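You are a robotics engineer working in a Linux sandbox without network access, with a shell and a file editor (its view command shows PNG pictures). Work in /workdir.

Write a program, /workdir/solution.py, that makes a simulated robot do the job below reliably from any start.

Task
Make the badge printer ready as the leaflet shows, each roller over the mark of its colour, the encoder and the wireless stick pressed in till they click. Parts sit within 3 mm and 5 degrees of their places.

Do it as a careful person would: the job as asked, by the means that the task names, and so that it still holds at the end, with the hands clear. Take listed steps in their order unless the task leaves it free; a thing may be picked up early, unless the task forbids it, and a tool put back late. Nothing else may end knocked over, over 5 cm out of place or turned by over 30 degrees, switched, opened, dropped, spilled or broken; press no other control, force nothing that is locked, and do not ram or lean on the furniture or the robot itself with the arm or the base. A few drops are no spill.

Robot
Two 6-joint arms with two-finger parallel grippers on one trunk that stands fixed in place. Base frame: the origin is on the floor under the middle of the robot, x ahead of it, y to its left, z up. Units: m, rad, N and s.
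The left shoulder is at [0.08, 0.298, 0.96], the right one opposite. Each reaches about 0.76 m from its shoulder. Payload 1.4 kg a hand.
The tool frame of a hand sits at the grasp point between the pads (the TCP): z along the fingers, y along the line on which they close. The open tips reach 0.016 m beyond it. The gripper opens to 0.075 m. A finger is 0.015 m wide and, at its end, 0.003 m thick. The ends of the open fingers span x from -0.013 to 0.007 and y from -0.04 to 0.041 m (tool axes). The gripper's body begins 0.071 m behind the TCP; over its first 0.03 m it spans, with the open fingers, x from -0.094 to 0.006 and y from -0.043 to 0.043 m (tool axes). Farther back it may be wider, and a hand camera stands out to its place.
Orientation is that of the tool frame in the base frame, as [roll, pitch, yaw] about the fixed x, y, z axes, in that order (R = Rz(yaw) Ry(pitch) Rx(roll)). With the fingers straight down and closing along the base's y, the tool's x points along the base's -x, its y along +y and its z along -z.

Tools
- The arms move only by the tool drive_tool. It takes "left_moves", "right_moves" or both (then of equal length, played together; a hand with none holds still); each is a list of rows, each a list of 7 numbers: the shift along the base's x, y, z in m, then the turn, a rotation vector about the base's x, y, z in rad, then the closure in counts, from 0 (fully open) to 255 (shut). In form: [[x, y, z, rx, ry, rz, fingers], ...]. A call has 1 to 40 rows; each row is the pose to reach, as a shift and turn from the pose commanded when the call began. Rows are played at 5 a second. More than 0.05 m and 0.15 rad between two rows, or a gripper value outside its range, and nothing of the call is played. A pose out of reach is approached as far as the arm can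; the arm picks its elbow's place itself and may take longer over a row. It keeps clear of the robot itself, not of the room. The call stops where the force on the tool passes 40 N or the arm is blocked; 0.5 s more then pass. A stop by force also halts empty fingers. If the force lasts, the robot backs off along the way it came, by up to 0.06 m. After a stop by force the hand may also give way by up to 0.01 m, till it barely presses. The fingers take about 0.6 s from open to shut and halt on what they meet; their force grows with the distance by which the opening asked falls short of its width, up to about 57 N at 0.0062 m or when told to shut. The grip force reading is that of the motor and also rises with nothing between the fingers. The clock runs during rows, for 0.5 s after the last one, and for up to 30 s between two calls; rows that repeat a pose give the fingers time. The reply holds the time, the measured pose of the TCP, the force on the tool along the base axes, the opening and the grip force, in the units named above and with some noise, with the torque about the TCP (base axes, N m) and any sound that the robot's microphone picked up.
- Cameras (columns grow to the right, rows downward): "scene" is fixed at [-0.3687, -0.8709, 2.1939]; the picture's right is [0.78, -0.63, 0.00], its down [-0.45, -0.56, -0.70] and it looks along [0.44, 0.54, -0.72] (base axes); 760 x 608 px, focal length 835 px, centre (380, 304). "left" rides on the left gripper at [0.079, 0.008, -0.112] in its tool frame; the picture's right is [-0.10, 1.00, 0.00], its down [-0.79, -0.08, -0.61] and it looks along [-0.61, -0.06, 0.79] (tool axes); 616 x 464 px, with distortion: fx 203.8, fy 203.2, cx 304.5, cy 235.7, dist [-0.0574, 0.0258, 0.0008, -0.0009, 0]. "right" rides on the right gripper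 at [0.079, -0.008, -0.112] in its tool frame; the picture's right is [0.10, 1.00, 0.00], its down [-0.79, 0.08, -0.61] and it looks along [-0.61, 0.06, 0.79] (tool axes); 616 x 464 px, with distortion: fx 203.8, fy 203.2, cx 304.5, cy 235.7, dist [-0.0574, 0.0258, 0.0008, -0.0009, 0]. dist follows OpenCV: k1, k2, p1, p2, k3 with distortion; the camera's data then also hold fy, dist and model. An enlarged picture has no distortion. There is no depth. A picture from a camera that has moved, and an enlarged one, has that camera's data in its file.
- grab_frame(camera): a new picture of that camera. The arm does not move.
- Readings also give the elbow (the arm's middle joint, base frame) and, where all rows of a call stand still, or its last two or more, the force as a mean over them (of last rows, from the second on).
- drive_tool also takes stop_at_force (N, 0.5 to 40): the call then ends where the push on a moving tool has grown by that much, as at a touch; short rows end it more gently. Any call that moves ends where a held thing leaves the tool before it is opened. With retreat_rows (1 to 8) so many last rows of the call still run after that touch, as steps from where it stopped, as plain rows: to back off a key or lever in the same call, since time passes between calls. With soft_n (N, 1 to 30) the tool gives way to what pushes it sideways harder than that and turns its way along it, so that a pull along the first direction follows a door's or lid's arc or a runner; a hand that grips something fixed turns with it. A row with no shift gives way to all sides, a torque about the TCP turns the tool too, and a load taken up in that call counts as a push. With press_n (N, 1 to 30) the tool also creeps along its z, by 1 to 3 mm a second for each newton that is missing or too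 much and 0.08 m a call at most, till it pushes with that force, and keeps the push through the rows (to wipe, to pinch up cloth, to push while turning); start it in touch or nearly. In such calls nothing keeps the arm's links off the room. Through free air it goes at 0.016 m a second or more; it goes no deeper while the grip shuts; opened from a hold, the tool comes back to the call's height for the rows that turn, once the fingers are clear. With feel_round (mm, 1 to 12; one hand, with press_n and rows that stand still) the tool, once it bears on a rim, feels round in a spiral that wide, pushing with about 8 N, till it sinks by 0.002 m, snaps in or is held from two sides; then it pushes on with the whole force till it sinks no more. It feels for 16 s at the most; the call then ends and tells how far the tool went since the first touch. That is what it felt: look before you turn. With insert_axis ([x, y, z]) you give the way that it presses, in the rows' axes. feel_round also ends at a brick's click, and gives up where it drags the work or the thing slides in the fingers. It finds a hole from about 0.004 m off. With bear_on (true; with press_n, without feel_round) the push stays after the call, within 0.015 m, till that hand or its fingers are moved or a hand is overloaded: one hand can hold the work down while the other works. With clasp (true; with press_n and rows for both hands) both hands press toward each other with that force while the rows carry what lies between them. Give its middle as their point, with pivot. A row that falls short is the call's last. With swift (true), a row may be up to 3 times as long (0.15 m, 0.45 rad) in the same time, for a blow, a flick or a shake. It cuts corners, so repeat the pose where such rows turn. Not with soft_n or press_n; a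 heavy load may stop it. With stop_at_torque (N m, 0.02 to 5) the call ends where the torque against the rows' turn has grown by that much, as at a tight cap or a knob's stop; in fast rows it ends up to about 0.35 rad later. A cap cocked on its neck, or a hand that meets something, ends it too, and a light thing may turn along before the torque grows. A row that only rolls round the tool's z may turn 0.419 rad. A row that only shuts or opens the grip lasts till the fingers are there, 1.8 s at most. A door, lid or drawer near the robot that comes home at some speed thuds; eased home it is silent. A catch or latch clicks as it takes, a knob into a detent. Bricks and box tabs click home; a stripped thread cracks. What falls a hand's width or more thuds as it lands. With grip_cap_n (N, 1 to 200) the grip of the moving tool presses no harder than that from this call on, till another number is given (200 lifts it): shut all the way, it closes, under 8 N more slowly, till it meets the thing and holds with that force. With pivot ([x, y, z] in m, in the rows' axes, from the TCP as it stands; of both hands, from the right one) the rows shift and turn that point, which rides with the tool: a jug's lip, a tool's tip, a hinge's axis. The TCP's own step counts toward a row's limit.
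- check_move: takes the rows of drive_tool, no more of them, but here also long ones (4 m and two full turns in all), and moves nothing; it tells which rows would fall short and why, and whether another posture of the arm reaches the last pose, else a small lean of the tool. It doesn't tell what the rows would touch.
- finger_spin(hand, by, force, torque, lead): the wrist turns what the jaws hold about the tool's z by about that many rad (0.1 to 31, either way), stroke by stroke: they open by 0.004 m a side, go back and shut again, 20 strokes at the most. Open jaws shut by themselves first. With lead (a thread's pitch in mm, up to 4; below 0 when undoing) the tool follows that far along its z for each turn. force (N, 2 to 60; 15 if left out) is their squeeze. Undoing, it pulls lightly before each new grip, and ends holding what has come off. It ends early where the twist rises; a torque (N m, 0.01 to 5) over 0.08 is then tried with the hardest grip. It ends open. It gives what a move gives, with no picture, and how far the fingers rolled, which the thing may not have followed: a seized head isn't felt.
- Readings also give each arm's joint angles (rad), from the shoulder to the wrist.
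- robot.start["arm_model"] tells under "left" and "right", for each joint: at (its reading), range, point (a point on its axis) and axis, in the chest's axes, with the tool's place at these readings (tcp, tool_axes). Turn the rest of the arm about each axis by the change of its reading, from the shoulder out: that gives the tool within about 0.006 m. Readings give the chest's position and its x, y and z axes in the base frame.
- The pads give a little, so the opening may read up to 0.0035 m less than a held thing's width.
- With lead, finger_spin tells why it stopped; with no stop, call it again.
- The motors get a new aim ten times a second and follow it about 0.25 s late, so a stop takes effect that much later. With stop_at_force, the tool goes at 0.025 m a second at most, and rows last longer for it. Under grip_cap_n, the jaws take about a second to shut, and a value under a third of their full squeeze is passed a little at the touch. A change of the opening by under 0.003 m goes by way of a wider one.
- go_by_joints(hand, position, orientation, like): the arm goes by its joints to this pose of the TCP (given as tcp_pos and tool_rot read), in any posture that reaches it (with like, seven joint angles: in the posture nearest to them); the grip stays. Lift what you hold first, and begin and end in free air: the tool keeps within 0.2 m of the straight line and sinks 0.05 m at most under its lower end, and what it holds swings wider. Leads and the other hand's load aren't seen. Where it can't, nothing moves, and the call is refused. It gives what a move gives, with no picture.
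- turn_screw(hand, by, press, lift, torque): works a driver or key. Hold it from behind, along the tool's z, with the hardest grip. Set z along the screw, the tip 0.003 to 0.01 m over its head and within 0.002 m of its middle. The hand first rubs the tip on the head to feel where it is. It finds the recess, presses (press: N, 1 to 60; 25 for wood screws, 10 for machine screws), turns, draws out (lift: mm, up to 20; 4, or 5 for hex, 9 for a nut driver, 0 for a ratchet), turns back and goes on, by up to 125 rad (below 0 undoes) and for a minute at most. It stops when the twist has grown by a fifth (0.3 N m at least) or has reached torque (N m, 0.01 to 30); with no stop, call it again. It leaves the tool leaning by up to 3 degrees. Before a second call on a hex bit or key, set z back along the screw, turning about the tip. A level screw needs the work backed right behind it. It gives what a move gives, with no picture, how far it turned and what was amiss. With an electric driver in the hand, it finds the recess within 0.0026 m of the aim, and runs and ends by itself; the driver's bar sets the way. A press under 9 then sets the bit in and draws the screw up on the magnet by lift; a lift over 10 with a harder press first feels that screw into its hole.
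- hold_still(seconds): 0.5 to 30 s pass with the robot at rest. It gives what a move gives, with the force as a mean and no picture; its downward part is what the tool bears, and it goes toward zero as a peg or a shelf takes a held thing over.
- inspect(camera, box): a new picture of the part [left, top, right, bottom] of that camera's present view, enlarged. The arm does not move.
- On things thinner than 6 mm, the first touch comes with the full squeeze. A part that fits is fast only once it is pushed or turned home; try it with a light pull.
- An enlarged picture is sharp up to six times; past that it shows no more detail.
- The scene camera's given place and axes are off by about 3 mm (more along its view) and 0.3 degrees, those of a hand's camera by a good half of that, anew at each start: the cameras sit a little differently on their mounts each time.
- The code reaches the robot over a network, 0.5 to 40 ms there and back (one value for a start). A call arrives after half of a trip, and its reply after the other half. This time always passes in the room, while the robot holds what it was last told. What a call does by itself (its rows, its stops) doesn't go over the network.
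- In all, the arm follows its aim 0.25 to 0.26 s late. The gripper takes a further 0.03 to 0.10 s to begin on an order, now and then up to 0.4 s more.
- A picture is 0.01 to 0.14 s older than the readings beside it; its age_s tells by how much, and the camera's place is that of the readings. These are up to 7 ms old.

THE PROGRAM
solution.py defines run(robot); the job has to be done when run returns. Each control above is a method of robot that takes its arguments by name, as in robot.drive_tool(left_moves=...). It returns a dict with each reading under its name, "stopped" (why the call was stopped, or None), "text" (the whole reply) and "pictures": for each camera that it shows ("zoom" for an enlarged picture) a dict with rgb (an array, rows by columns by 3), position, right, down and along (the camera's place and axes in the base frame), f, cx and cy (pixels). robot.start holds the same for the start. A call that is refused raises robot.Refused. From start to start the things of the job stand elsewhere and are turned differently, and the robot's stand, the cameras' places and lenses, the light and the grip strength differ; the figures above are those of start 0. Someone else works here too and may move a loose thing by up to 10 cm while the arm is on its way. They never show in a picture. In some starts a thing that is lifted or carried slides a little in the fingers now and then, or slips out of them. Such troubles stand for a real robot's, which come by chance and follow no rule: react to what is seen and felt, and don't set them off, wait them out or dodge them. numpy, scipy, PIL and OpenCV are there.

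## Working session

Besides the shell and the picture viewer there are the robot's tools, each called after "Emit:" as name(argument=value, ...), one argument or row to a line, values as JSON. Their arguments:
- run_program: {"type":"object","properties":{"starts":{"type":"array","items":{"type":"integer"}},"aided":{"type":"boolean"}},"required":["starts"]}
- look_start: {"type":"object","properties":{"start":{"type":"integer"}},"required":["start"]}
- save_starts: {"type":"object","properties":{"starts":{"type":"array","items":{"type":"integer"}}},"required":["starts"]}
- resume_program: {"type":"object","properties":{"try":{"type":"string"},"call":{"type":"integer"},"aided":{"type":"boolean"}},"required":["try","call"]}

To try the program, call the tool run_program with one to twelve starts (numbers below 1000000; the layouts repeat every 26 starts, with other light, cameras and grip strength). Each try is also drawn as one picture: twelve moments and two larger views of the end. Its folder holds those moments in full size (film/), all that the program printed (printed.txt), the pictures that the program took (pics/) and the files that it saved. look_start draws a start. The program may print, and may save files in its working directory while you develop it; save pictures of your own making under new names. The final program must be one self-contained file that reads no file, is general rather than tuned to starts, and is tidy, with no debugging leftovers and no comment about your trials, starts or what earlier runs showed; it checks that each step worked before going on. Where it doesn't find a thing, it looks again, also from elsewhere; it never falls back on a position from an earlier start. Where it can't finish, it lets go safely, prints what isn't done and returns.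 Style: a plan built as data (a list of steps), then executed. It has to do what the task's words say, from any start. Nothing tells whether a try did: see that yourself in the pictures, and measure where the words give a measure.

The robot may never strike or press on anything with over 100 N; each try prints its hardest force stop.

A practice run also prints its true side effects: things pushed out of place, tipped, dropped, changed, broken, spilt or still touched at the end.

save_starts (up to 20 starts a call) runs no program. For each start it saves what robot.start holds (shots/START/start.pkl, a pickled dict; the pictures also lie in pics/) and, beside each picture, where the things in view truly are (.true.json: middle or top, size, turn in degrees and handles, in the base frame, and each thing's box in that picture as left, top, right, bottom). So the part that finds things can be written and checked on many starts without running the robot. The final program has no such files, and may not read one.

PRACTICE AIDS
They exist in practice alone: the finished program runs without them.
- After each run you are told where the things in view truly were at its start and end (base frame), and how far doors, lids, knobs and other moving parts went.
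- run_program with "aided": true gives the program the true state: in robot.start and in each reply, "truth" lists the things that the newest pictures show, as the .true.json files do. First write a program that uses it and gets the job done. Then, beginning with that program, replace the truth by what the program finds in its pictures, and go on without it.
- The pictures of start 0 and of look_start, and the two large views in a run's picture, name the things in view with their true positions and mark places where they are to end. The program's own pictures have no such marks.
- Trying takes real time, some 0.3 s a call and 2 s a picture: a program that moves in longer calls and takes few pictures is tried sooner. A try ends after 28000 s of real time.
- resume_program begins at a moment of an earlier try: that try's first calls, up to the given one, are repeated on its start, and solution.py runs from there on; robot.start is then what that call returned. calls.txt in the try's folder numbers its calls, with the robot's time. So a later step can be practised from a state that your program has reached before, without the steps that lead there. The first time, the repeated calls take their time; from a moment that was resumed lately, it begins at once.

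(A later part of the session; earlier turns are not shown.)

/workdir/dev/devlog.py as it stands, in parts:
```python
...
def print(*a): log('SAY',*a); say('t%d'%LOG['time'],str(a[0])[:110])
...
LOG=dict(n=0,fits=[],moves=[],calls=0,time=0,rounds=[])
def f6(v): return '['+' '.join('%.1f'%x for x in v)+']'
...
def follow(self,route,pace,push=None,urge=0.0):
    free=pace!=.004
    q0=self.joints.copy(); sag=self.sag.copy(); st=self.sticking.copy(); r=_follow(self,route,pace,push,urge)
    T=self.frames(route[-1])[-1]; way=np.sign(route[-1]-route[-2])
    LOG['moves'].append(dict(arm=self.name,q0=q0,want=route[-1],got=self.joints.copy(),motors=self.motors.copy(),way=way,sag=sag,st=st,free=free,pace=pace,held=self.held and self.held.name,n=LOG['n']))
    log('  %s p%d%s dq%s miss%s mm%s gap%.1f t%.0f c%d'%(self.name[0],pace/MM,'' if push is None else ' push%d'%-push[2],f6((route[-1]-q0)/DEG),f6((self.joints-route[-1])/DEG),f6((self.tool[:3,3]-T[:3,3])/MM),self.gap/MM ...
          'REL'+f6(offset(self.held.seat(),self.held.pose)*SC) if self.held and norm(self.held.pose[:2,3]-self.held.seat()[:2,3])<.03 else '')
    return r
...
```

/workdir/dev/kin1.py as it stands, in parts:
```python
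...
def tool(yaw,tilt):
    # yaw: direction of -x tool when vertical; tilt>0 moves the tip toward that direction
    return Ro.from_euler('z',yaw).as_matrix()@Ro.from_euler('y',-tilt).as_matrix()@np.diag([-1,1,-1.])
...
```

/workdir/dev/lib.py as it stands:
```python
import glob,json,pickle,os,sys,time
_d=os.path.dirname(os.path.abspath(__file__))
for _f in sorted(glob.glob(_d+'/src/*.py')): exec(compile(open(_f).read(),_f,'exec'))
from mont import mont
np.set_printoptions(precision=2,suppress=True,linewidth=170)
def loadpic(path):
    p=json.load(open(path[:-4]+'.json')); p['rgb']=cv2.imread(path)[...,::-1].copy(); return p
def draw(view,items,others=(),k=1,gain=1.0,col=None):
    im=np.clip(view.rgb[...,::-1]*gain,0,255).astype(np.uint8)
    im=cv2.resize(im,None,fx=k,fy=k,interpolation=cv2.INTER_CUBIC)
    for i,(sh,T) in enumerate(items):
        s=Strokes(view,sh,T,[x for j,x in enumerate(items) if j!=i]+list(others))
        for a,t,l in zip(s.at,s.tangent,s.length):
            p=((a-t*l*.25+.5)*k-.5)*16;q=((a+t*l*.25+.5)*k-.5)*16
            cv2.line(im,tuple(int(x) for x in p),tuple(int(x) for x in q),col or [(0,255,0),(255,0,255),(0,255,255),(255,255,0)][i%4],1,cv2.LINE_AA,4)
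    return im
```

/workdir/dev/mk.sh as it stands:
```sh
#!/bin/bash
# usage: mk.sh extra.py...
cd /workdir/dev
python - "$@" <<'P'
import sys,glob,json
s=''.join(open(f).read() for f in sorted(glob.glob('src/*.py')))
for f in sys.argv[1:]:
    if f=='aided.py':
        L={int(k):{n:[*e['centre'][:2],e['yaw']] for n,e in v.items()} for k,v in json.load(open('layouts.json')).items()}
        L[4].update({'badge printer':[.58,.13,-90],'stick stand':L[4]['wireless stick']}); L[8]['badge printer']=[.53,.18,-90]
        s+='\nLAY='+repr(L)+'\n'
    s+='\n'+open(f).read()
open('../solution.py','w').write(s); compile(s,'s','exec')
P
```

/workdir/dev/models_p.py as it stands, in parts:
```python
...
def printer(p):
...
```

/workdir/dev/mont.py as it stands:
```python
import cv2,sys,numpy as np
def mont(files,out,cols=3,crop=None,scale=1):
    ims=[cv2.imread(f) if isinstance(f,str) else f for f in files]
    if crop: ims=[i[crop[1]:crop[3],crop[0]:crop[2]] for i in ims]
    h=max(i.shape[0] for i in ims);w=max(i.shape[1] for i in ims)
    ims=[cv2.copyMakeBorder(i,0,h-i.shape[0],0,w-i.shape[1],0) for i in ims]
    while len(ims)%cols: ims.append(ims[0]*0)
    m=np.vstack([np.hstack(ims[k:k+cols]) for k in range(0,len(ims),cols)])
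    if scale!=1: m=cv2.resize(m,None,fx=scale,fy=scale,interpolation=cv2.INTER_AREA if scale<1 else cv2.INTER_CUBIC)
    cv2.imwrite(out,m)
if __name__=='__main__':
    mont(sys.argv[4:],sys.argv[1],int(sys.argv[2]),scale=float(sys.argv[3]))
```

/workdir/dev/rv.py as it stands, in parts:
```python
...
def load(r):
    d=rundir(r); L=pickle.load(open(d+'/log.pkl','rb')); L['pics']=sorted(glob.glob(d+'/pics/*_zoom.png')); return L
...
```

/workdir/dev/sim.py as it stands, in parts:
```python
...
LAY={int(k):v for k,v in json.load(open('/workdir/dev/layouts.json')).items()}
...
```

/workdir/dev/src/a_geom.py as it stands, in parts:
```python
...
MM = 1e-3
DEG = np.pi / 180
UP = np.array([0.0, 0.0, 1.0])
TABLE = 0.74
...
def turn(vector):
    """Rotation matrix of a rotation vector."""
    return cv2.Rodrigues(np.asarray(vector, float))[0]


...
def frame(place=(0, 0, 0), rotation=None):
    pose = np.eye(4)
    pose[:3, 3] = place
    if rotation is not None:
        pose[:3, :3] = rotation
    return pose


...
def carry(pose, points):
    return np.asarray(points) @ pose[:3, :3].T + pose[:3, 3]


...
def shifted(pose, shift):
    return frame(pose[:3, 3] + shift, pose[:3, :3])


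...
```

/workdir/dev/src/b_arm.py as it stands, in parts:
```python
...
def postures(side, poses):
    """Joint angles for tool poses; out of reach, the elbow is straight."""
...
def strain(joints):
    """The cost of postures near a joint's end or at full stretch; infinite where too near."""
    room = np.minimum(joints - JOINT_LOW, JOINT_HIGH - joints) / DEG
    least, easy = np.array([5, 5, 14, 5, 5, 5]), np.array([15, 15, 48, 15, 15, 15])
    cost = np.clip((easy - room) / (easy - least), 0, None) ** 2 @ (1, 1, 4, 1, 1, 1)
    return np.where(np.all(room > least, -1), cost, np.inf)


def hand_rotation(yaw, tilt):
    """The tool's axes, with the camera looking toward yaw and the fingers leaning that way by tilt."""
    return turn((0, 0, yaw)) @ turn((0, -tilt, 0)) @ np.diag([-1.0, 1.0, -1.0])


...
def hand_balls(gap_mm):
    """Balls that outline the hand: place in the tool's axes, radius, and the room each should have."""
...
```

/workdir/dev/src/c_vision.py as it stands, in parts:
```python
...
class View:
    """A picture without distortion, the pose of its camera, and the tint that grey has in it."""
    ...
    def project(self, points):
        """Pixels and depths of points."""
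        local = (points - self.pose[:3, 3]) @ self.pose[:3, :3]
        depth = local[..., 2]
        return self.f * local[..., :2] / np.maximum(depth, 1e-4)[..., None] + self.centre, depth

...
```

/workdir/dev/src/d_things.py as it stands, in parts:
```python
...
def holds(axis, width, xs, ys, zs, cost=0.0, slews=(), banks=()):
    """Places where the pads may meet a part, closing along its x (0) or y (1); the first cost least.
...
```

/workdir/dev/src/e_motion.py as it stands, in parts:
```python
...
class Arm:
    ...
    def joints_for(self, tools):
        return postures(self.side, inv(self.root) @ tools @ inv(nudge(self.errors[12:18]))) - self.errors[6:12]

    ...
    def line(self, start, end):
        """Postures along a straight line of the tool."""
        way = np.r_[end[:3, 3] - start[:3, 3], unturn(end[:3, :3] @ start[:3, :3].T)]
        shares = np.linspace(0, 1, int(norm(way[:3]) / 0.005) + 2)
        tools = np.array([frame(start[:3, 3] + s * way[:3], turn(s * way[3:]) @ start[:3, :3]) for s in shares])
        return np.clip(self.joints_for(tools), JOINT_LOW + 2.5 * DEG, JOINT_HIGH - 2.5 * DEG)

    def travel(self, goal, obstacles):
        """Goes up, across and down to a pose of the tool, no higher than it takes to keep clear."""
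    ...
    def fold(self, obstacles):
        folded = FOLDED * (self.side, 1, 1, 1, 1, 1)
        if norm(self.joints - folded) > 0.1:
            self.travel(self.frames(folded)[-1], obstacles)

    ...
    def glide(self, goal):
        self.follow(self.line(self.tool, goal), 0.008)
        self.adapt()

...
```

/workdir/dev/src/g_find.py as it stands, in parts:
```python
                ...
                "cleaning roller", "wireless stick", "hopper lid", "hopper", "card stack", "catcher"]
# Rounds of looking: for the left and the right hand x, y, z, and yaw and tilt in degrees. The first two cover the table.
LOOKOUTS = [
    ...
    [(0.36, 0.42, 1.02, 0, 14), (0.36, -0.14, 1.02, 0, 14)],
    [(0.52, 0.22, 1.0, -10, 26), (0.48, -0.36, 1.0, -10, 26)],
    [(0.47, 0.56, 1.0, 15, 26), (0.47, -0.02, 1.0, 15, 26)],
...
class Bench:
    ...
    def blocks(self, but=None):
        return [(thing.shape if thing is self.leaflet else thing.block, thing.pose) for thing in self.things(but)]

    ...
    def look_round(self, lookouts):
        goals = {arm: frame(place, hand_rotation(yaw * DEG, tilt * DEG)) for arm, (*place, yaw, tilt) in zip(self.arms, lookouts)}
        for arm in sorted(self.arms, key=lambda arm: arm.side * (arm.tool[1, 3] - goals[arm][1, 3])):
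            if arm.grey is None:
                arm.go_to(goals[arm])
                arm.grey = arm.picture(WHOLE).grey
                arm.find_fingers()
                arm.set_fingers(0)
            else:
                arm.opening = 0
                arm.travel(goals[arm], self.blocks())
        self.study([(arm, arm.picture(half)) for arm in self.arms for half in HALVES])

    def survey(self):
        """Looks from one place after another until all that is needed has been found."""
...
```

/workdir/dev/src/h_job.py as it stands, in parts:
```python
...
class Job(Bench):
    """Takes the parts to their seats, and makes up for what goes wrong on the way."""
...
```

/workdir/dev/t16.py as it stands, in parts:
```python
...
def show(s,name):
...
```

```bash
cd /workdir/dev; cat > t41.py <<'P'
from t16 import *
import t16
k=dict(slews=(10,20,30,40),banks=(10,20,30,40))
_u=upto
def upto2(s,name):
    b,p=_u(s,name)
    if name=='encoder': p.holds=holds(1,18,(0,),(0,),(17,19),**k)+holds(0,30,(0,),(0,),(17,19),**k)
    if name=='hood': p.holds=holds(1,56,(0,),(0,),(72,))+holds(0,14,(0,),(0,12,-12,20,-20),(72,),**k)
    return b,p
t16.upto=upto2
show(11,'encoder'); show(15,'hood')
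P
python t41.py; grep -h "printer\b" ../runs/*_start11/printed.txt 2>/dev/null | head -3; python -c "
from sim import *
print(LAY[11]['badge printer'],LAY[11]['card encoder'])"
```

```text
11 encoder at [0.69 0.33] yaw 51 seat [0.58 0.23 0.8 ]
   left pick n reach 2548 min 0.21 n ok 0 min inf tilt 30 w37 [   6.   64.   51.   35.   -3. -103.]  best room -0.81 tilt 36 w37 ball [  6. -48. -51.] at [641. 272. 790.]
   left place0 n reach 4908 min 0.02 n ok 153 min 0.08 tilt 11 w31 [ -5.  53.  48.  69.  -6. -95.]
   left place3 n reach 4909 min 0.32 n ok 338 min 0.33 tilt 10 w31 [ -3.  52.  49.  69.  -1. -93.]
   right place0 n reach 193 min 1.80 n ok 0 min inf tilt 75 w35 [ 46.  76.  39. -10. -11. -45.]  best room -0.88 tilt 64 w33 ball [ 6. 23.  8.] at [558. 228. 799.]
   right place3 n reach 195 min 2.09 n ok 0 min inf tilt 75 w35 [ 46.  76.  40. -10. -11. -45.]  best room -0.68 tilt 70 w35 ball [ 6. 22. 16.] at [565. 247. 817.]
15 hood at [0.82 0.41] yaw -33 seat [0.63 0.08 0.8 ]
   left pick n reach 54 min 2.30 n ok 2 min 4.06 tilt 75 w25 [  5.  82.  25.  -2. -12.  -3.]
   left place0 n reach 3137 min 0.21 n ok 1202 min 0.21 tilt 30 w49 [-14.  48.  55.  47.   3. -94.]
   left place3 n reach 3137 min 0.51 n ok 1232 min 0.51 tilt 30 w49 [-14.  48.  54.  47.   3. -94.]
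   right place0 n reach 984 min 0.62 n ok 374 min 1.04 tilt 56 w49 [ 30.  56.  50.  21. -22. -53.]
   right place3 n reach 984 min 0.92 n ok 377 min 1.34 tilt 56 w49 [ 30.  55.  50.  22. -22. -53.]
{'name': 'badge printer', 'centre': [0.58, 0.23, 0.79], 'size': [0.376, 0.132, 0.1], 'yaw': -90.0, 'tilt': 0, 'foot_top_z': [0.74, 0.84], 'box': [230, 230, 395, 410]} {'name': 'card encoder', 'centre': [0.686, 0.33, 0.75], 'size': [0.018, 0.03, 0.02], 'yaw': -39.0, 'tilt': 0, 'foot_top_z': [0.74, 0.76], 'box': [228, 332, 248, 351]}
```

```bash
cd /workdir/dev; cat > exp9.py <<'P'

def run(robot):
  try:
    job=Job(robot); job.survey(); arm=job.arms[1]; job.arms[0].fold(job.blocks())
    B=hand_balls(0); rec=[]
    def low(T):
        z=carry(T,B[:,:3])[:,2]-B[:,3]-TABLE; return z.min(),B[z.argmin()]
    for tilt,roll in [(50,0),(64,0),(74,0),(86,0),(74,35),(74,-35),(84,65),(84,-65),(80,90),(80,-90),(50,0)]:
        T=frame((.71,-.28,.8),hand_rotation(0,tilt*DEG)@turn((0,0,roll*DEG))); T=shifted(T,UP*(.025-low(T)[0]))
        if not np.isfinite(strain(arm.joints_for(T))): T=shifted(T,(-.03,0,0))
        arm.travel(T,job.blocks()); arm.glide(shifted(T,-UP*.012)); hs=[]
        for k in range(9):
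            arm.follow(arm.line(arm.tool,shifted(T,-UP*(.016+.004*k))),.004); hs.append(low(arm.tool)[0]/MM)
            if k>2 and hs[-3]-hs[-1]<1.5: break
        rec.append((tilt,roll,arm.tool.copy())); say(tilt,roll,f6(hs),f6(low(arm.tool)[1][:4]/MM))
        arm.follow(arm.line(arm.tool,shifted(arm.tool,UP*.03)),.008)
    LOG['rec']=rec
  except Exception: say(traceback.format_exc()[-600:])
  finally: pickle.dump({k:v for k,v in LOG.items() if k!='job'},open('log.pkl','wb'))
P
./mk.sh devlog.py exp9.py; timeout 300 python fake.py 11 | tail -12 | cut -c1-150
```

```text
50 0 [11.9 7.6 3.1 -0.5 -4.5 -8.5 -12.5 -16.5 -20.5] [6.0 -2.9 16.0 0.0]
64 0 [9.8 6.2 2.2 -1.8 -5.8 -9.8 -13.8 -17.8 -21.8] [86.0 -9.0 -121.0 16.0]
74 0 [9.8 5.8 1.8 -2.2 -6.2 -10.2 -14.2 -18.2 -22.2] [86.0 -9.0 -121.0 16.0]
86 0 [9.5 5.5 1.5 -2.5 -6.5 -10.5 -14.5 -18.5 -22.5] [86.0 -9.0 -121.0 16.0]
74 35 [9.3 5.3 1.3 -2.7 -6.7 -10.7 -14.7 -18.7 -22.7] [86.0 -9.0 -121.0 16.0]
74 -35 [9.2 5.2 1.2 -2.8 -6.8 -10.8 -14.8 -18.8 -22.8] [86.0 9.0 -121.0 16.0]
84 65 [9.1 5.1 1.1 -2.9 -6.9 -10.9 -14.9 -18.9 -22.9] [86.0 -9.0 -121.0 16.0]
84 -65 [9.1 5.1 1.1 -2.9 -6.9 -10.9 -14.9 -18.9 -22.9] [86.0 9.0 -121.0 16.0]
80 90 [9.1 5.1 1.1 -2.9 -6.9 -10.9 -14.9 -18.9 -22.9] [8.0 -43.0 -62.0 0.0]
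80 -90 [9.0 5.0 1.0 -3.0 -7.0 -11.0 -15.0 -19.0 -23.0] [8.0 43.0 -62.0 0.0]
50 0 [9.0 4.7 1.0 -3.6 -7.0 -11.0 -15.0 -19.0 -23.0] [6.0 -2.9 16.0 0.0]
```

Emit:
run_program(
  starts=[11],
  aided=true,
)

```text
start 11: the program ran to its end; ended at 109 s after 56 calls; force stops 0; side effects: none; picture: runs/020_start11/film.png
truly, at the start (base frame, m): feed roller middle [0.439, 0.417, 0.757], turned -97.0 degrees; cleaning roller middle [0.445, 0.464, 0.757], turned -97.0 degrees; ribbon cassette middle [0.42, 0.267, 0.754], turned -31.0 degrees; printer hood middle [0.406, 0.604, 0.78], turned -121.0 degrees; card hopper middle [0.431, -0.27, 0.766], turned -169.0 degrees; blank card stack middle [0.594, -0.03, 0.75], turned -3.0 degrees; card weight middle [0.597, -0.148, 0.75], turned 60.0 degrees; hopper lid middle [0.382, 0.047, 0.751], turned 42.0 degrees; card catcher middle [0.419, -0.143, 0.754], turned 55.0 degrees; card encoder middle [0.686, 0.33, 0.75], turned -39.0 degrees; wireless stick middle [0.408, 0.171, 0.769], turned -85.0 degrees; roller rest middle [0.442, 0.44, 0.752], turned -97.0 degrees
truly, at the end (base frame, m): feed roller middle [0.439, 0.417, 0.757], turned -97.0 degrees; cleaning roller middle [0.445, 0.464, 0.757], turned -97.0 degrees; ribbon cassette middle [0.42, 0.267, 0.754], turned -31.0 degrees; printer hood middle [0.406, 0.604, 0.78], turned -121.0 degrees; card hopper middle [0.431, -0.27, 0.766], turned -169.0 degrees; blank card stack middle [0.594, -0.03, 0.75], turned -3.0 degrees; card weight middle [0.597, -0.148, 0.75], turned 60.0 degrees; hopper lid middle [0.382, 0.047, 0.751], turned 42.0 degrees; card catcher middle [0.419, -0.143, 0.754], turned 55.0 degrees; card encoder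 middle [0.686, 0.33, 0.75], turned -39.0 degrees; wireless stick middle [0.408, 0.171, 0.769], turned -85.0 degrees; roller rest middle [0.442, 0.44, 0.752], turned -97.0 degrees; stick stand middle [0.408, 0.171, 0.749], turned -85.0 degrees; badge printer middle [0.58, 0.23, 0.79], turned -90.0 degrees
Traceback (most recent call last):
  File "solution.py", line 1882, in run
    job=Job(robot); job.survey(); arm=job.arms[1]; job.arms[0].fold(job.blocks())
                    ~~~~~~~~~~^^
  File "solution.py", line 1820, in new
    r=old(self,*a,**k); after(self,r,*a,**k); return r
  File "solution.py", line 1494, in survey
    raise Stuck("not found: " + ", ".join(missing))
<run_path>.Stuck: not found: encoder
```

```bash
cd /workdir/dev; grep ROUND ../runs/020_start11/log.txt | cut -c1-190; cat > t42.py <<'P'
from rv import *
L=load(sys.argv[1]); P=np.array([float(a) for a in sys.argv[2:5]]); ims=[]
for r in L['rounds']:
    for v in r['views']:
        V=View(loadpic(L['pics'][v['n']-1]),v['cam'],v['grey']); px,d=V.project(P)
        if V.holds(px,5) and d>0:
            im=cv2.getRectSubPix(V.rgb[...,::-1].copy(),(100,100),tuple(map(float,px))); im=cv2.resize(im,(200,200)); cv2.putText(im,'%d x%.2f z%.2f'%(v['n'],v['cam'][0,3],v['cam'][2,3]),(2,14),0,.45,(255,255,255),1); ims.append(im)
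while len(ims)%6: ims.append(ims[0]*0)
cv2.imwrite('ov.png',np.vstack([np.hstack(ims[i:i+6]) for i in range(0,len(ims),6)]))
P
python t42.py 020_start11 .686 .33 .76
```

```text
ROUND [5, 6, 7, 8] prin1.00 leaf0.49 stac0.66 weig0.60
ROUND [9, 10, 11, 12] prin1.00 leaf0.49 rest0.63 stan0.71 cass0.50 hood0.57 hopp0.58 stac0.69 weig0.63 lid0.65 catc0.75
ROUND [13, 14, 15, 16] prin1.00 leaf0.49 rest0.63 stan0.71 cass0.50 hood0.57 hopp0.68 stac0.69 weig0.78 lid0.65 catc0.75
ROUND [17, 18, 19, 20] prin1.00 leaf0.49 rest0.63 stan0.71 cass0.54 hood0.71 hopp0.68 stac0.69 weig0.78 lid0.65 catc0.75
ROUND [21, 22, 23, 24] prin1.00 leaf0.49 rest0.63 stan0.75 cass0.63 hood0.76 hopp0.77 stac0.72 weig0.78 lid0.65 catc0.81
ROUND [25, 26, 27, 28] prin1.00 leaf0.49 rest0.66 stan0.75 cass0.63 hood0.76 hopp0.77 stac0.75 weig0.78 lid0.71 catc0.87
ROUND [29, 30, 31, 32] prin1.00 leaf0.49 rest0.66 stan0.75 cass0.63 hood0.76 hopp0.77 stac0.75 weig0.78 lid0.71 catc0.87
ROUND [33, 34, 35, 36] prin1.00 leaf0.49 rest0.66 stan0.75 cass0.63 hood0.76 hopp0.77 stac0.75 weig0.78 lid0.71 catc0.87
```

View /workdir/dev/ov.png

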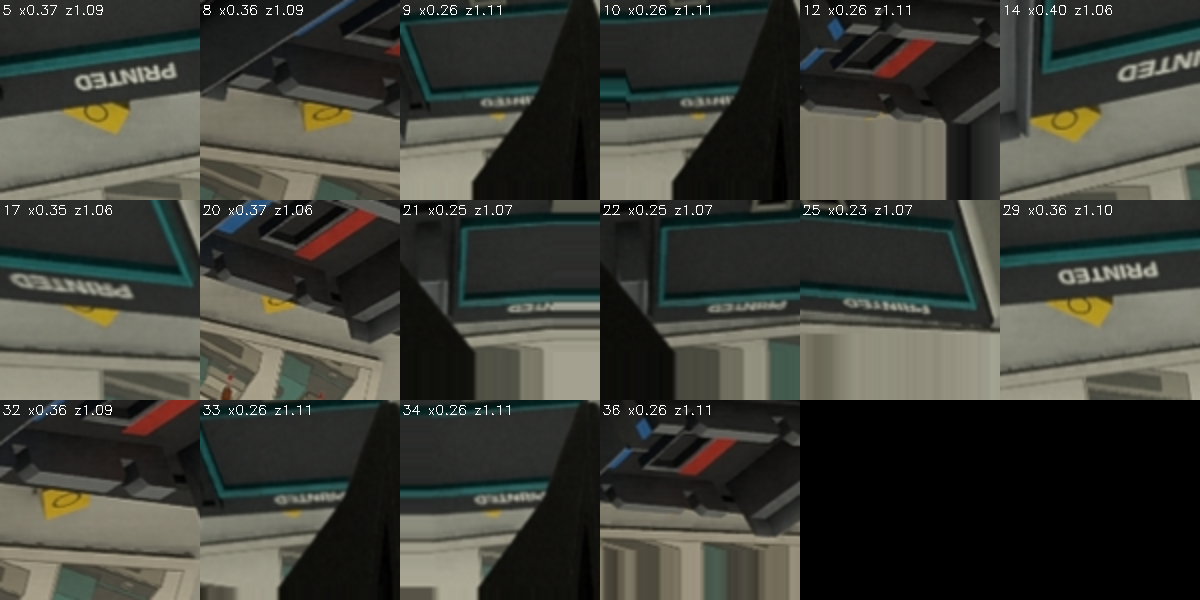

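```bash
cd /workdir/dev; python - <<'P'
from lib import *
for side,pl,roll in [(1,(.6,.32,.99),90),(1,(.6,.32,.99),-90),(-1,(.59,-.18,.99),90),(-1,(.59,-.18,.99),-90)]:
  for tilt in (20,25,30):
    T=frame(pl,hand_rotation(0,tilt*DEG)@turn((0,0,roll*DEG))); q=postures(side,T); print(side,roll,tilt,np.round(q/DEG),strain(q),carry(T,[.079,0,-.112]))
P
```

```text
1 90 20 [-3. 49. 21. 90. -1. 87.] 2.592911299801373 [0.56 0.4  1.1 ]
1 90 25 [-3. 40. 39. 76. -1. 87.] 0.28774424426910705 [0.55 0.4  1.09]
1 90 30 [-3. 34. 51. 65. -2. 87.] 0.0 [0.54 0.4  1.09]
1 -90 20 [  8.  52.  17.  92.   3. -83.] 3.6768783884962266 [0.56 0.24 1.1 ]
1 -90 25 [  8.  42.  37.  77.   3. -83.] 0.4559689050659826 [0.55 0.24 1.09]
1 -90 30 [  8.  36.  49.  66.   4. -83.] 0.0 [0.54 0.24 1.09]
-1 90 20 [ 9. 47. 25. 88.  3. 99.] 1.8314338217138224 [ 0.55 -0.1   1.1 ]
-1 90 25 [ 9. 39. 41. 75.  4. 99.] 0.16475380843171228 [ 0.54 -0.1   1.09]
-1 90 30 [10. 33. 53. 64.  5. 98.] 0.0 [ 0.53 -0.1   1.09]
-1 -90 20 [ 19.  61.   0. 100.   6. -72.] inf [ 0.55 -0.26  1.1 ]
-1 -90 25 [ 20.  48.  25.  83.   8. -72.] 1.7990999665431389 [ 0.54 -0.26  1.09]
-1 -90 30 [ 20.  40.  41.  70.  10. -72.] 0.17882565767770603 [ 0.53 -0.26  1.09]
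```

```bash
cd /workdir/dev; python - <<'P'
def sub(f,a,b,n=1):
    s=open(f).read(); assert s.count(a)>=1,(f,a); assert n!=1 or s.count(a)==1,(f,a,s.count(a)); open(f,'w').write(s.replace(a,b))
sub('src/b_arm.py','''def hand_rotation(yaw, tilt):
    """The tool's axes, with the camera looking toward yaw and the fingers leaning that way by tilt."""
    return turn((0, 0, yaw)) @ turn((0, -tilt, 0)) @ np.diag([-1.0, 1.0, -1.0])
''','''def hand_rotation(yaw, tilt, roll=0.0):
    """The tool's axes, with the fingers leaning toward yaw by tilt; unless it is rolled, the camera looks that way."""
    return turn((0, 0, yaw)) @ turn((0, -tilt, 0)) @ np.diag([-1.0, 1.0, -1.0]) @ turn((0, 0, roll))
''')
sub('src/g_find.py','''x, y, z, and yaw and tilt in degrees. The first two cover the table.''','''x, y, z, then the angles of hand_rotation in degrees.
# The first two cover the table, the third shows what lies behind the printer.''')
sub('src/g_find.py','''    [(0.52, 0.22, 1.0, -10, 26),''','''    [(0.6, 0.32, 0.99, 0, 28, 90), (0.59, -0.18, 0.99, 0, 30, -90)],
    [(0.52, 0.22, 1.0, -10, 26),''')
sub('src/g_find.py','''{arm: frame(place, hand_rotation(yaw * DEG, tilt * DEG)) for arm, (*place, yaw, tilt) in zip(self.arms, lookouts)}''','''{arm: frame(row[:3], hand_rotation(*np.radians(row[3:]))) for arm, row in zip(self.arms, lookouts)}''')
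P
./mk.sh devlog.py exp9.py
```

```text
(no output)
```

Emit:
run_program(
  starts=[11],
  aided=true,
)

```text
start 11: the program ran to its end; ended at 354 s after 160 calls; force stops 0; side effects: none; picture: runs/021_start11/film.png
truly, at the start (base frame, m): feed roller middle [0.439, 0.417, 0.757], turned -97.0 degrees; cleaning roller middle [0.445, 0.464, 0.757], turned -97.0 degrees; ribbon cassette middle [0.42, 0.267, 0.754], turned -31.0 degrees; printer hood middle [0.406, 0.604, 0.78], turned -121.0 degrees; card hopper middle [0.431, -0.27, 0.766], turned -169.0 degrees; blank card stack middle [0.594, -0.03, 0.75], turned -3.0 degrees; card weight middle [0.597, -0.148, 0.75], turned 60.0 degrees; hopper lid middle [0.382, 0.047, 0.751], turned 42.0 degrees; card catcher middle [0.419, -0.143, 0.754], turned 55.0 degrees; card encoder middle [0.686, 0.33, 0.75], turned -39.0 degrees; wireless stick middle [0.408, 0.171, 0.769], turned -85.0 degrees; roller rest middle [0.442, 0.44, 0.752], turned -97.0 degrees
truly, at the end (base frame, m): feed roller middle [0.439, 0.417, 0.757], turned -97.0 degrees; cleaning roller middle [0.445, 0.464, 0.757], turned -97.0 degrees; ribbon cassette middle [0.42, 0.267, 0.754], turned -31.0 degrees; printer hood middle [0.406, 0.604, 0.78], turned -121.0 degrees; card hopper middle [0.429, -0.27, 0.766], turned -168.0 degrees; blank card stack middle [0.594, -0.03, 0.75], turned -3.0 degrees; card weight middle [0.596, -0.148, 0.75], turned 59.0 degrees; hopper lid middle [0.382, 0.047, 0.751], turned 42.0 degrees; card catcher middle [0.419, -0.143, 0.754], turned 55.0 degrees; card encoder middle [0.686, 0.33, 0.75], turned -39.0 degrees; wireless stick middle [0.408, 0.171, 0.769],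 turned -85.0 degrees; roller rest middle [0.442, 0.44, 0.752], turned -97.0 degrees; stick stand middle [0.408, 0.171, 0.749], turned -85.0 degrees
50 0 [11.4 3.9 -0.7 -6.0 -8.7 -12.5 -16.2 -18.2 -18.7] [6.0 -2.9 16.0 0.0]
64 0 [9.8 4.7 3.0 -1.8 -7.4 -12.2 -16.8 -21.6 -21.1] [86.0 9.0 -121.0 16.0]
74 0 [9.1 2.1 1.1 -3.9 -6.7 -11.7 -17.0 -17.0 -19.8] [86.0 -9.0 -121.0 16.0]
86 0 [11.1 6.0 0.8 -3.6 -7.9 -10.9 -14.0 -15.2 -17.4] [86.0 9.0 -121.0 16.0]
74 35 [6.3 6.6 1.5 -3.5 -7.2 -11.5 -14.8 -16.0 -18.5] [86.0 -9.0 -121.0 16.0]
74 -35 [9.2 6.0 2.5 -3.4 -7.5 -10.9 -13.4 -17.6 -22.0] [86.0 9.0 -121.0 16.0]
84 65 [10.1 4.4 2.7 -4.4 -4.5 -8.5 -9.9 -13.1 -17.1] [86.0 -9.0 -121.0 16.0]
84 -65 [7.1 6.9 2.0 -3.4 -6.5 -12.0 -14.9 -19.0 -21.2] [86.0 9.0 -121.0 16.0]
80 90 [9.4 7.3 2.2 -0.3 -1.2 -1.4] [8.0 -43.0 -62.0 0.0]
80 -90 [10.4 7.4 1.2 -1.4 -3.0 -4.1 -5.4 -6.4 -8.7] [8.0 43.0 -62.0 0.0]
50 0 [11.4 8.0 8.7 3.7 -3.4 -7.7 -8.7 -13.8 -19.7] [6.0 2.9 16.0 0.0]
```

View /workdir/runs/021_start11/film.png

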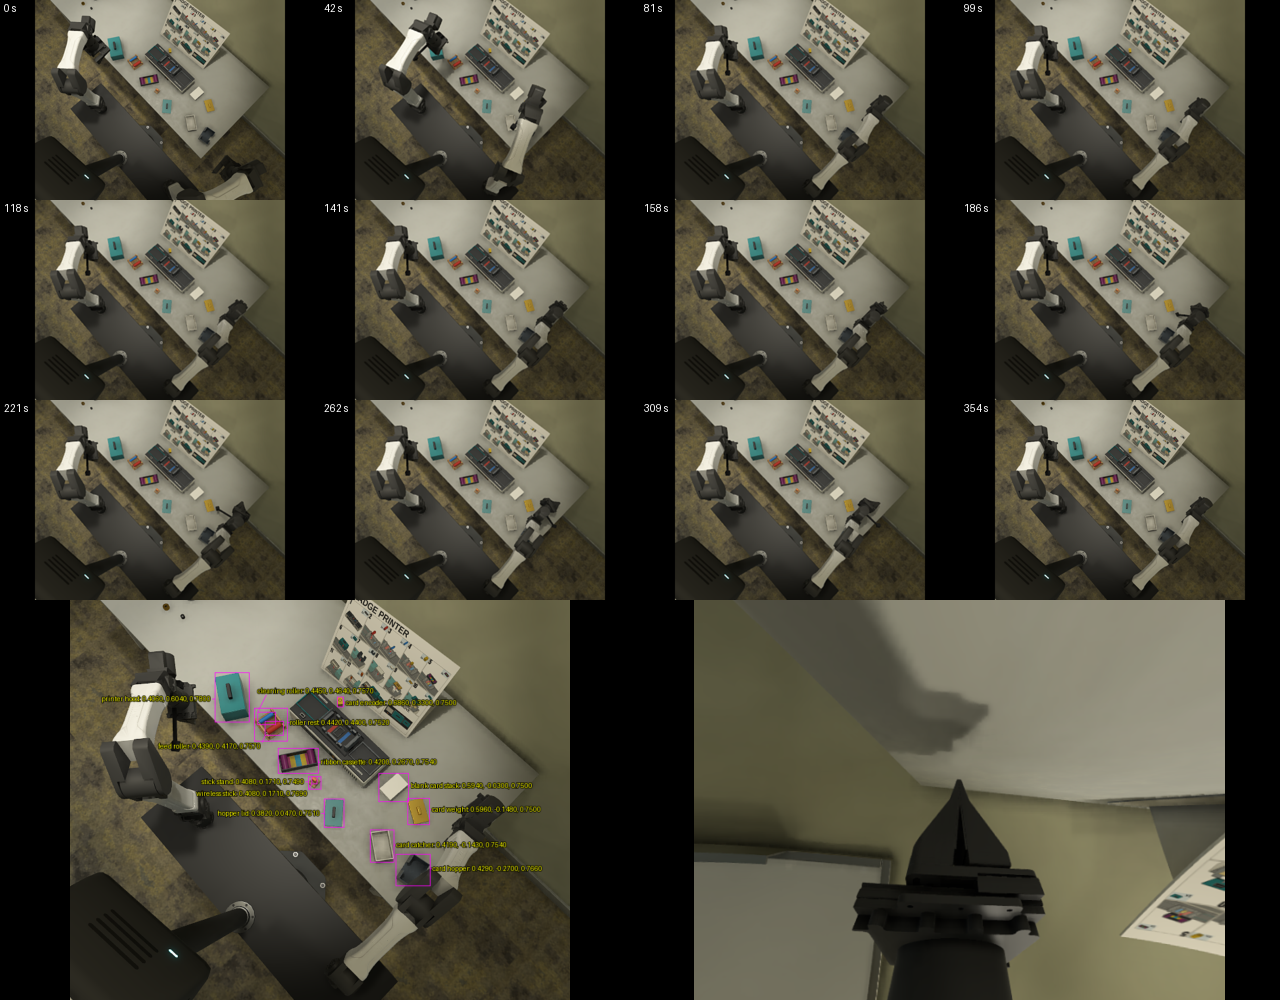

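```bash
cd /workdir/dev; grep "ROUND\|FOUND" ../runs/021_start11/log.txt | cut -c1-600; grep -A14 FOUND ../runs/021_start11/log.txt | tail -14 | cut -c1-150
```

```text
ROUND [5, 6, 7, 8] prin1.00 leaf0.56 stac0.42 weig0.40
ROUND [9, 10, 11, 12] prin1.00 leaf0.56 rest0.71 stan0.71 cass0.58 hood0.68 hopp0.66 stac0.64 weig0.63 lid0.61 catc0.78
ROUND [13, 14, 15, 16] prin1.00 leaf0.56 rest0.71 stan0.71 enco0.62 cass0.58 hood0.68 hopp0.66 stac0.64 weig0.63 lid0.61 catc0.78
FOUND printer [594.3 225.6 -1.4], leaflet [872.4 270.4 1.9], roller rest [455.3 446.2 -7.9], stick stand [417.9 177.5 5.8], feed roller [452.0 422.4 -7.9], cleaning roller [458.6 470.0 -7.9], encoder [697.8 332.7 50.3], ribbon cassette [430.8 272.7 58.0], hood [421.5 611.1 148.8], hopper [435.7 -263.5 100.5], card stack [601.2 -24.9 87.4], card weight [603.3 -143.5 149.5], hopper lid [391.1 53.5 131.2], catcher [425.0 -136.5 144.3], wireless stick [417.9 177.5 5.8]
  l p28 dq[53.5 -34.6 48.3 -1.8 3.3 -86.8] miss[-0.2 0.0 -0.2 -0.2 -0.1 -0.2] mm[1.9 0.7 1.0] gap0.0 t76 c28 
  r p28 dq[-16.9 24.3 8.7 -58.1 -5.7 73.9] miss[-0.1 0.2 0.1 0.5 0.3 0.2] mm[-2.5 -1.6 -3.8] gap0.0 t81 c29 
  r p8 dq[-0.7 -2.7 5.3 -2.5 -1.5 -0.3] miss[0.1 -0.2 0.6 -0.3 0.5 -0.1] mm[-1.6 -0.7 -1.0] gap0.0 t84 c30 
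  r p4 dq[-0.1 0.6 -0.5 -0.2 -0.6 0.1] miss[-0.1 -0.5 0.2 0.4 -0.1 0.0] mm[-1.0 -1.4 2.4] gap0.0 t85 c31 
  r p4 dq[0.1 1.0 -0.3 -0.9 0.1 -0.0] miss[0.0 0.1 -0.3 0.5 -0.1 0.1] mm[-0.8 0.6 -1.0] gap0.0 t87 c32 
  r p4 dq[-0.0 0.4 0.2 -0.9 0.1 -0.1] miss[0.1 0.2 -0.2 0.6 -0.0 0.1] mm[-1.2 0.8 -1.6] gap0.0 t89 c33 
  r p4 dq[-0.1 0.4 0.2 -1.0 0.0 -0.1] miss[0.1 0.3 -0.4 0.8 0.0 0.1] mm[-1.7 0.8 -2.8] gap0.0 t91 c34 
  r p4 dq[-0.1 0.2 0.3 -1.2 -0.0 -0.1] miss[0.0 0.0 0.0 0.4 -0.2 -0.1] mm[-1.7 0.9 -1.6] gap0.0 t92 c35 
  r p4 dq[-0.0 0.5 -0.2 -0.8 0.2 0.1] miss[-0.1 0.2 -0.2 0.3 -0.1 0.0] mm[-0.4 -0.7 -1.5] gap0.0 t94 c36 
  r p4 dq[0.1 0.3 0.1 -0.7 0.1 -0.0] miss[-0.2 -0.2 0.4 0.1 -0.1 0.0] mm[-1.8 -2.0 -1.1] gap0.0 t96 c37 
  r p4 dq[0.2 0.7 -0.6 -0.5 0.1 -0.0] miss[-0.0 -0.3 0.3 0.0 -0.1 0.0] mm[-0.7 0.0 0.9] gap0.0 t97 c38 
  r p4 dq[0.0 0.8 -0.5 -0.4 0.1 -0.0] miss[-0.0 -0.5 0.1 0.2 -0.0 0.1] mm[0.8 -0.0 4.3] gap0.0 t99 c39 
  r p8 dq[-0.0 -4.0 0.8 3.2 -0.0 -0.0] miss[-0.1 0.6 -0.1 -0.1 -0.1 -0.0] mm[-1.4 -1.2 -5.8] gap0.0 t102 c40 
  r p28 dq[0.3 -9.3 19.0 -23.9 0.6 -0.5] miss[0.1 0.1 -0.1 0.1 -0.0 -0.3] mm[-0.0 0.8 -0.6] gap0.0 t105 c41 
```

```bash
cd /workdir/dev; grep -B60 "FOUND" ../runs/021_start11/log.txt | grep -v "^  [lr] p" | cut -c1-130 | awk '{print}' | head -70
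```

```text
    pic2 75 q0.79 n69 d[-0.3 -0.6 -2.9 -0.0 0.0 -0.0] sd[2.4 2.4 2.4 0.1 0.1 0.1]
  fingers 0.0 -> 0.0
    pic4 75 q0.74 n66 d[1.5 1.5 -2.9 -0.0 0.0 0.0] sd[2.4 2.4 2.4 0.1 0.1 0.1]
  fingers 0.0 -> 0.0
    pic6 printer q0.52 n44 d[0.1 0.1 0.1 0.0 0.0 -0.0] sd[0.4 1.1 0.5 0.2 0.2 0.1]
    pic6 printer q0.52 n44 d[-0.3 0.1 0.8 -0.0 0.0 0.0] sd[5.2 5.1 4.2 0.6 0.6 0.6]
    pic8 printer q0.37 n164 d[0.7 13.4 49.7 2.8 -1.6 -0.9] sd[36.3 28.8 35.9 2.4 3.3 3.3]
    pic8 printer q0.38 n167 d[0.1 13.4 50.3 3.0 -1.6 -0.8] sd[36.8 29.2 36.3 2.5 3.3 3.3]
    pic8 card weight q0.47 n18 d[0.1 0.1 0.4 0.0 0.1 0.0] sd[0.9 0.6 1.4 0.2 0.3 0.7]
    pic8 card weight q0.47 n17 d[0.4 0.3 1.2 0.1 0.2 0.0] sd[4.7 4.7 3.9 0.6 0.7 0.9]
ROUND [5, 6, 7, 8] prin1.00 leaf0.56 stac0.42 weig0.40
    pic9 printer q0.70 n303 d[-1.4 -5.9 -0.7 -0.2 0.1 -0.3] sd[2.2 4.4 2.5 0.4 0.3 0.4]
    pic10 printer q0.60 n40 d[0.1 -0.0 0.0 0.0 -0.0 -0.0] sd[0.5 0.5 0.5 0.1 0.2 0.1]
    pic12 printer q0.46 n206 d[-3.4 14.0 6.6 1.4 0.5 -0.2] sd[3.1 4.5 3.1 0.5 0.3 0.4]
    pic12 printer q0.67 n300 d[-4.4 27.4 9.6 2.8 -0.3 1.0] sd[6.7 6.8 6.5 0.8 0.7 0.7]
    pic9 card weight q0.40 n10 d[0.2 -0.2 -0.7 -0.1 -0.1 -0.0] sd[1.1 0.9 1.0 0.2 0.2 0.5]
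    pic9 card weight q0.52 n13 d[3.3 7.6 0.6 0.2 -0.0 -0.5] sd[6.0 6.9 7.3 0.6 0.6 0.8]
    pic11 card weight q0.20 n3 d[-0.7 -0.2 0.5 0.0 0.1 0.1] sd[1.2 1.5 1.5 0.2 0.3 0.5]
    pic11 card weight q0.35 n7 d[-2.3 -0.8 1.2 -0.1 0.2 -0.1] sd[5.0 5.3 4.6 0.6 0.7 0.8]
    pic12 card weight q0.33 n6 d[-0.3 -0.7 -0.3 -0.1 -0.0 -0.0] sd[2.3 1.7 3.1 0.5 0.5 0.7]
    pic12 card weight q0.38 n7 d[-1.3 2.7 -1.6 0.1 -0.1 -0.3] sd[5.3 5.4 5.3 0.8 0.8 0.9]
    pic9 card stack q0.45 n5 d[0.9 -0.1 -0.5 0.2 0.1 0.1] sd[2.6 1.9 1.8 0.5 0.4 0.8]
    pic9 card stack q0.81 n9 d[1.9 -2.1 -2.0 0.0 -0.2 0.1] sd[5.9 6.8 6.6 0.8 0.7 1.0]
    pic11 card stack q0.02 n0 d[-0.2 -0.4 -0.3 -0.0 0.0 0.0] sd[1.2 2.7 3.1 0.5 0.5 0.9]
    pic11 card stack q0.70 n9 d[-9.4 2.6 -7.1 0.5 0.7 -0.5] sd[5.4 5.5 5.5 0.8 0.8 1.0]
    pic12 card stack q0.76 n17 d[0.0 -0.9 -0.8 0.0 -0.1 -0.2] sd[1.4 3.4 3.5 0.6 0.7 0.8]
    pic9 roller rest q0.70 n66 d[0.0 0.0 -0.1 0.0 -0.0 0.0] sd[1.0 0.4 1.7 0.4 0.5 0.4]
    pic12 roller rest q0.77 n5 d[-6.2 0.3 7.3 0.5 0.3 0.3] sd[6.9 4.1 6.4 0.6 0.6 0.8]
    pic12 stick stand q0.75 n26 d[-2.6 1.8 2.1 0.1 0.0 -1.0] sd[4.3 3.1 4.5 0.7 0.6 2.0]
    pic9 card weight q0.65 n16 d[-0.3 0.2 -0.5 -0.0 -0.0 0.2] sd[2.6 2.2 1.8 0.3 0.3 1.7]
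    pic12 card weight q0.75 n15 d[-0.4 -0.2 -0.4 -0.0 -0.0 0.0] sd[1.8 1.4 2.4 0.5 0.4 1.3]
    pic12 hopper lid q0.47 n21 d[-1.8 0.6 0.9 0.3 -0.4 0.6] sd[1.4 1.8 2.3 0.5 0.4 0.8]
    pic12 hopper lid q0.48 n21 d[-2.0 0.6 1.1 0.4 0.0 0.5] sd[5.1 5.2 4.7 0.8 0.7 1.0]
    pic12 hopper q0.94 n6 d[-0.1 -0.0 -0.1 -0.0 -0.0 -0.0] sd[0.6 0.7 1.4 0.3 0.3 0.4]
    pic9 catcher q0.87 n4 d[-0.1 -0.1 0.1 0.0 0.0 0.0] sd[1.5 1.0 1.4 0.2 0.2 0.4]
    pic12 catcher q0.81 n64 d[-0.1 -0.1 -0.3 -0.0 0.0 -0.0] sd[0.5 0.4 1.0 0.3 0.3 0.4]
    pic12 ribbon cassette q0.56 n66 d[0.4 0.6 0.2 -0.0 -0.1 0.0] sd[1.3 0.9 1.7 0.3 0.3 0.3]
ROUND [9, 10, 11, 12] prin1.00 leaf0.56 rest0.71 stan0.71 cass0.58 hood0.68 hopp0.66 stac0.64 weig0.63 lid0.61 catc0.78
    pic13 printer q0.62 n387 d[5.8 -0.6 4.5 -0.1 -0.4 0.2] sd[2.4 3.3 2.5 0.4 0.4 0.4]
    pic14 printer q0.69 n126 d[-0.2 -0.1 -0.1 -0.0 0.2 0.1] sd[0.3 0.3 0.4 0.2 0.2 0.1]
    pic13 roller rest q0.42 n39 d[8.8 4.5 -0.4 0.0 -0.1 -1.1] sd[2.8 1.6 0.9 0.2 0.2 0.4]
    pic13 roller rest q0.70 n86 d[8.0 -6.6 -4.1 -0.8 -0.1 -0.8] sd[5.2 4.8 4.1 0.6 0.6 0.7]
    pic13 ribbon cassette q0.59 n109 d[0.0 0.4 -4.7 0.2 -0.8 0.1] sd[0.6 1.0 1.7 0.4 0.4 0.4]
    pic16 card weight q0.31 n9 d[-5.8 0.5 0.7 -0.2 0.3 0.1] sd[2.9 2.8 2.6 0.4 0.4 1.1]
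    pic16 card weight q0.32 n9 d[-5.8 0.2 -0.4 -0.1 0.4 0.2] sd[5.2 5.1 4.4 0.7 0.7 1.3]
    pic16 hopper q0.22 n17 d[-0.4 2.4 5.2 0.4 0.2 -0.3] sd[1.5 1.3 2.7 0.3 0.4 0.6]
    pic16 hopper q0.52 n47 d[-1.4 -8.5 -7.3 -0.4 -0.4 1.2] sd[4.9 4.5 4.8 0.7 0.7 0.8]
    pic15 card stack q0.07 n0 d[-1.1 -1.7 -0.4 -0.0 0.1 -0.4] sd[1.3 1.8 1.8 0.3 0.4 0.7]
    pic15 card stack q0.68 n7 d[-4.6 5.4 -4.9 0.4 0.6 0.2] sd[4.5 4.9 4.3 0.7 0.7 0.9]
    pic16 card stack q0.61 n13 d[2.0 -1.2 -2.9 0.0 -0.1 -0.1] sd[2.1 1.2 2.9 0.6 0.6 0.8]
    pic16 catcher q0.65 n67 d[1.4 -3.4 -9.9 -1.4 0.1 0.2] sd[2.0 1.9 3.1 0.5 0.6 0.6]
    pic13 encoder q0.82 n9 d[0.0 -0.0 -0.1 0.0 0.0 0.4] sd[0.6 0.9 1.5 0.3 0.3 3.9]
ROUND [13, 14, 15, 16] prin1.00 leaf0.56 rest0.71 stan0.71 enco0.62 cass0.58 hood0.68 hopp0.66 stac0.64 weig0.63 lid0.61 catc0.78
FOUND printer [594.3 225.6 -1.4], leaflet [872.4 270.4 1.9], roller rest [455.3 446.2 -7.9], stick stand [417.9 177.5 5.8], feed r
```

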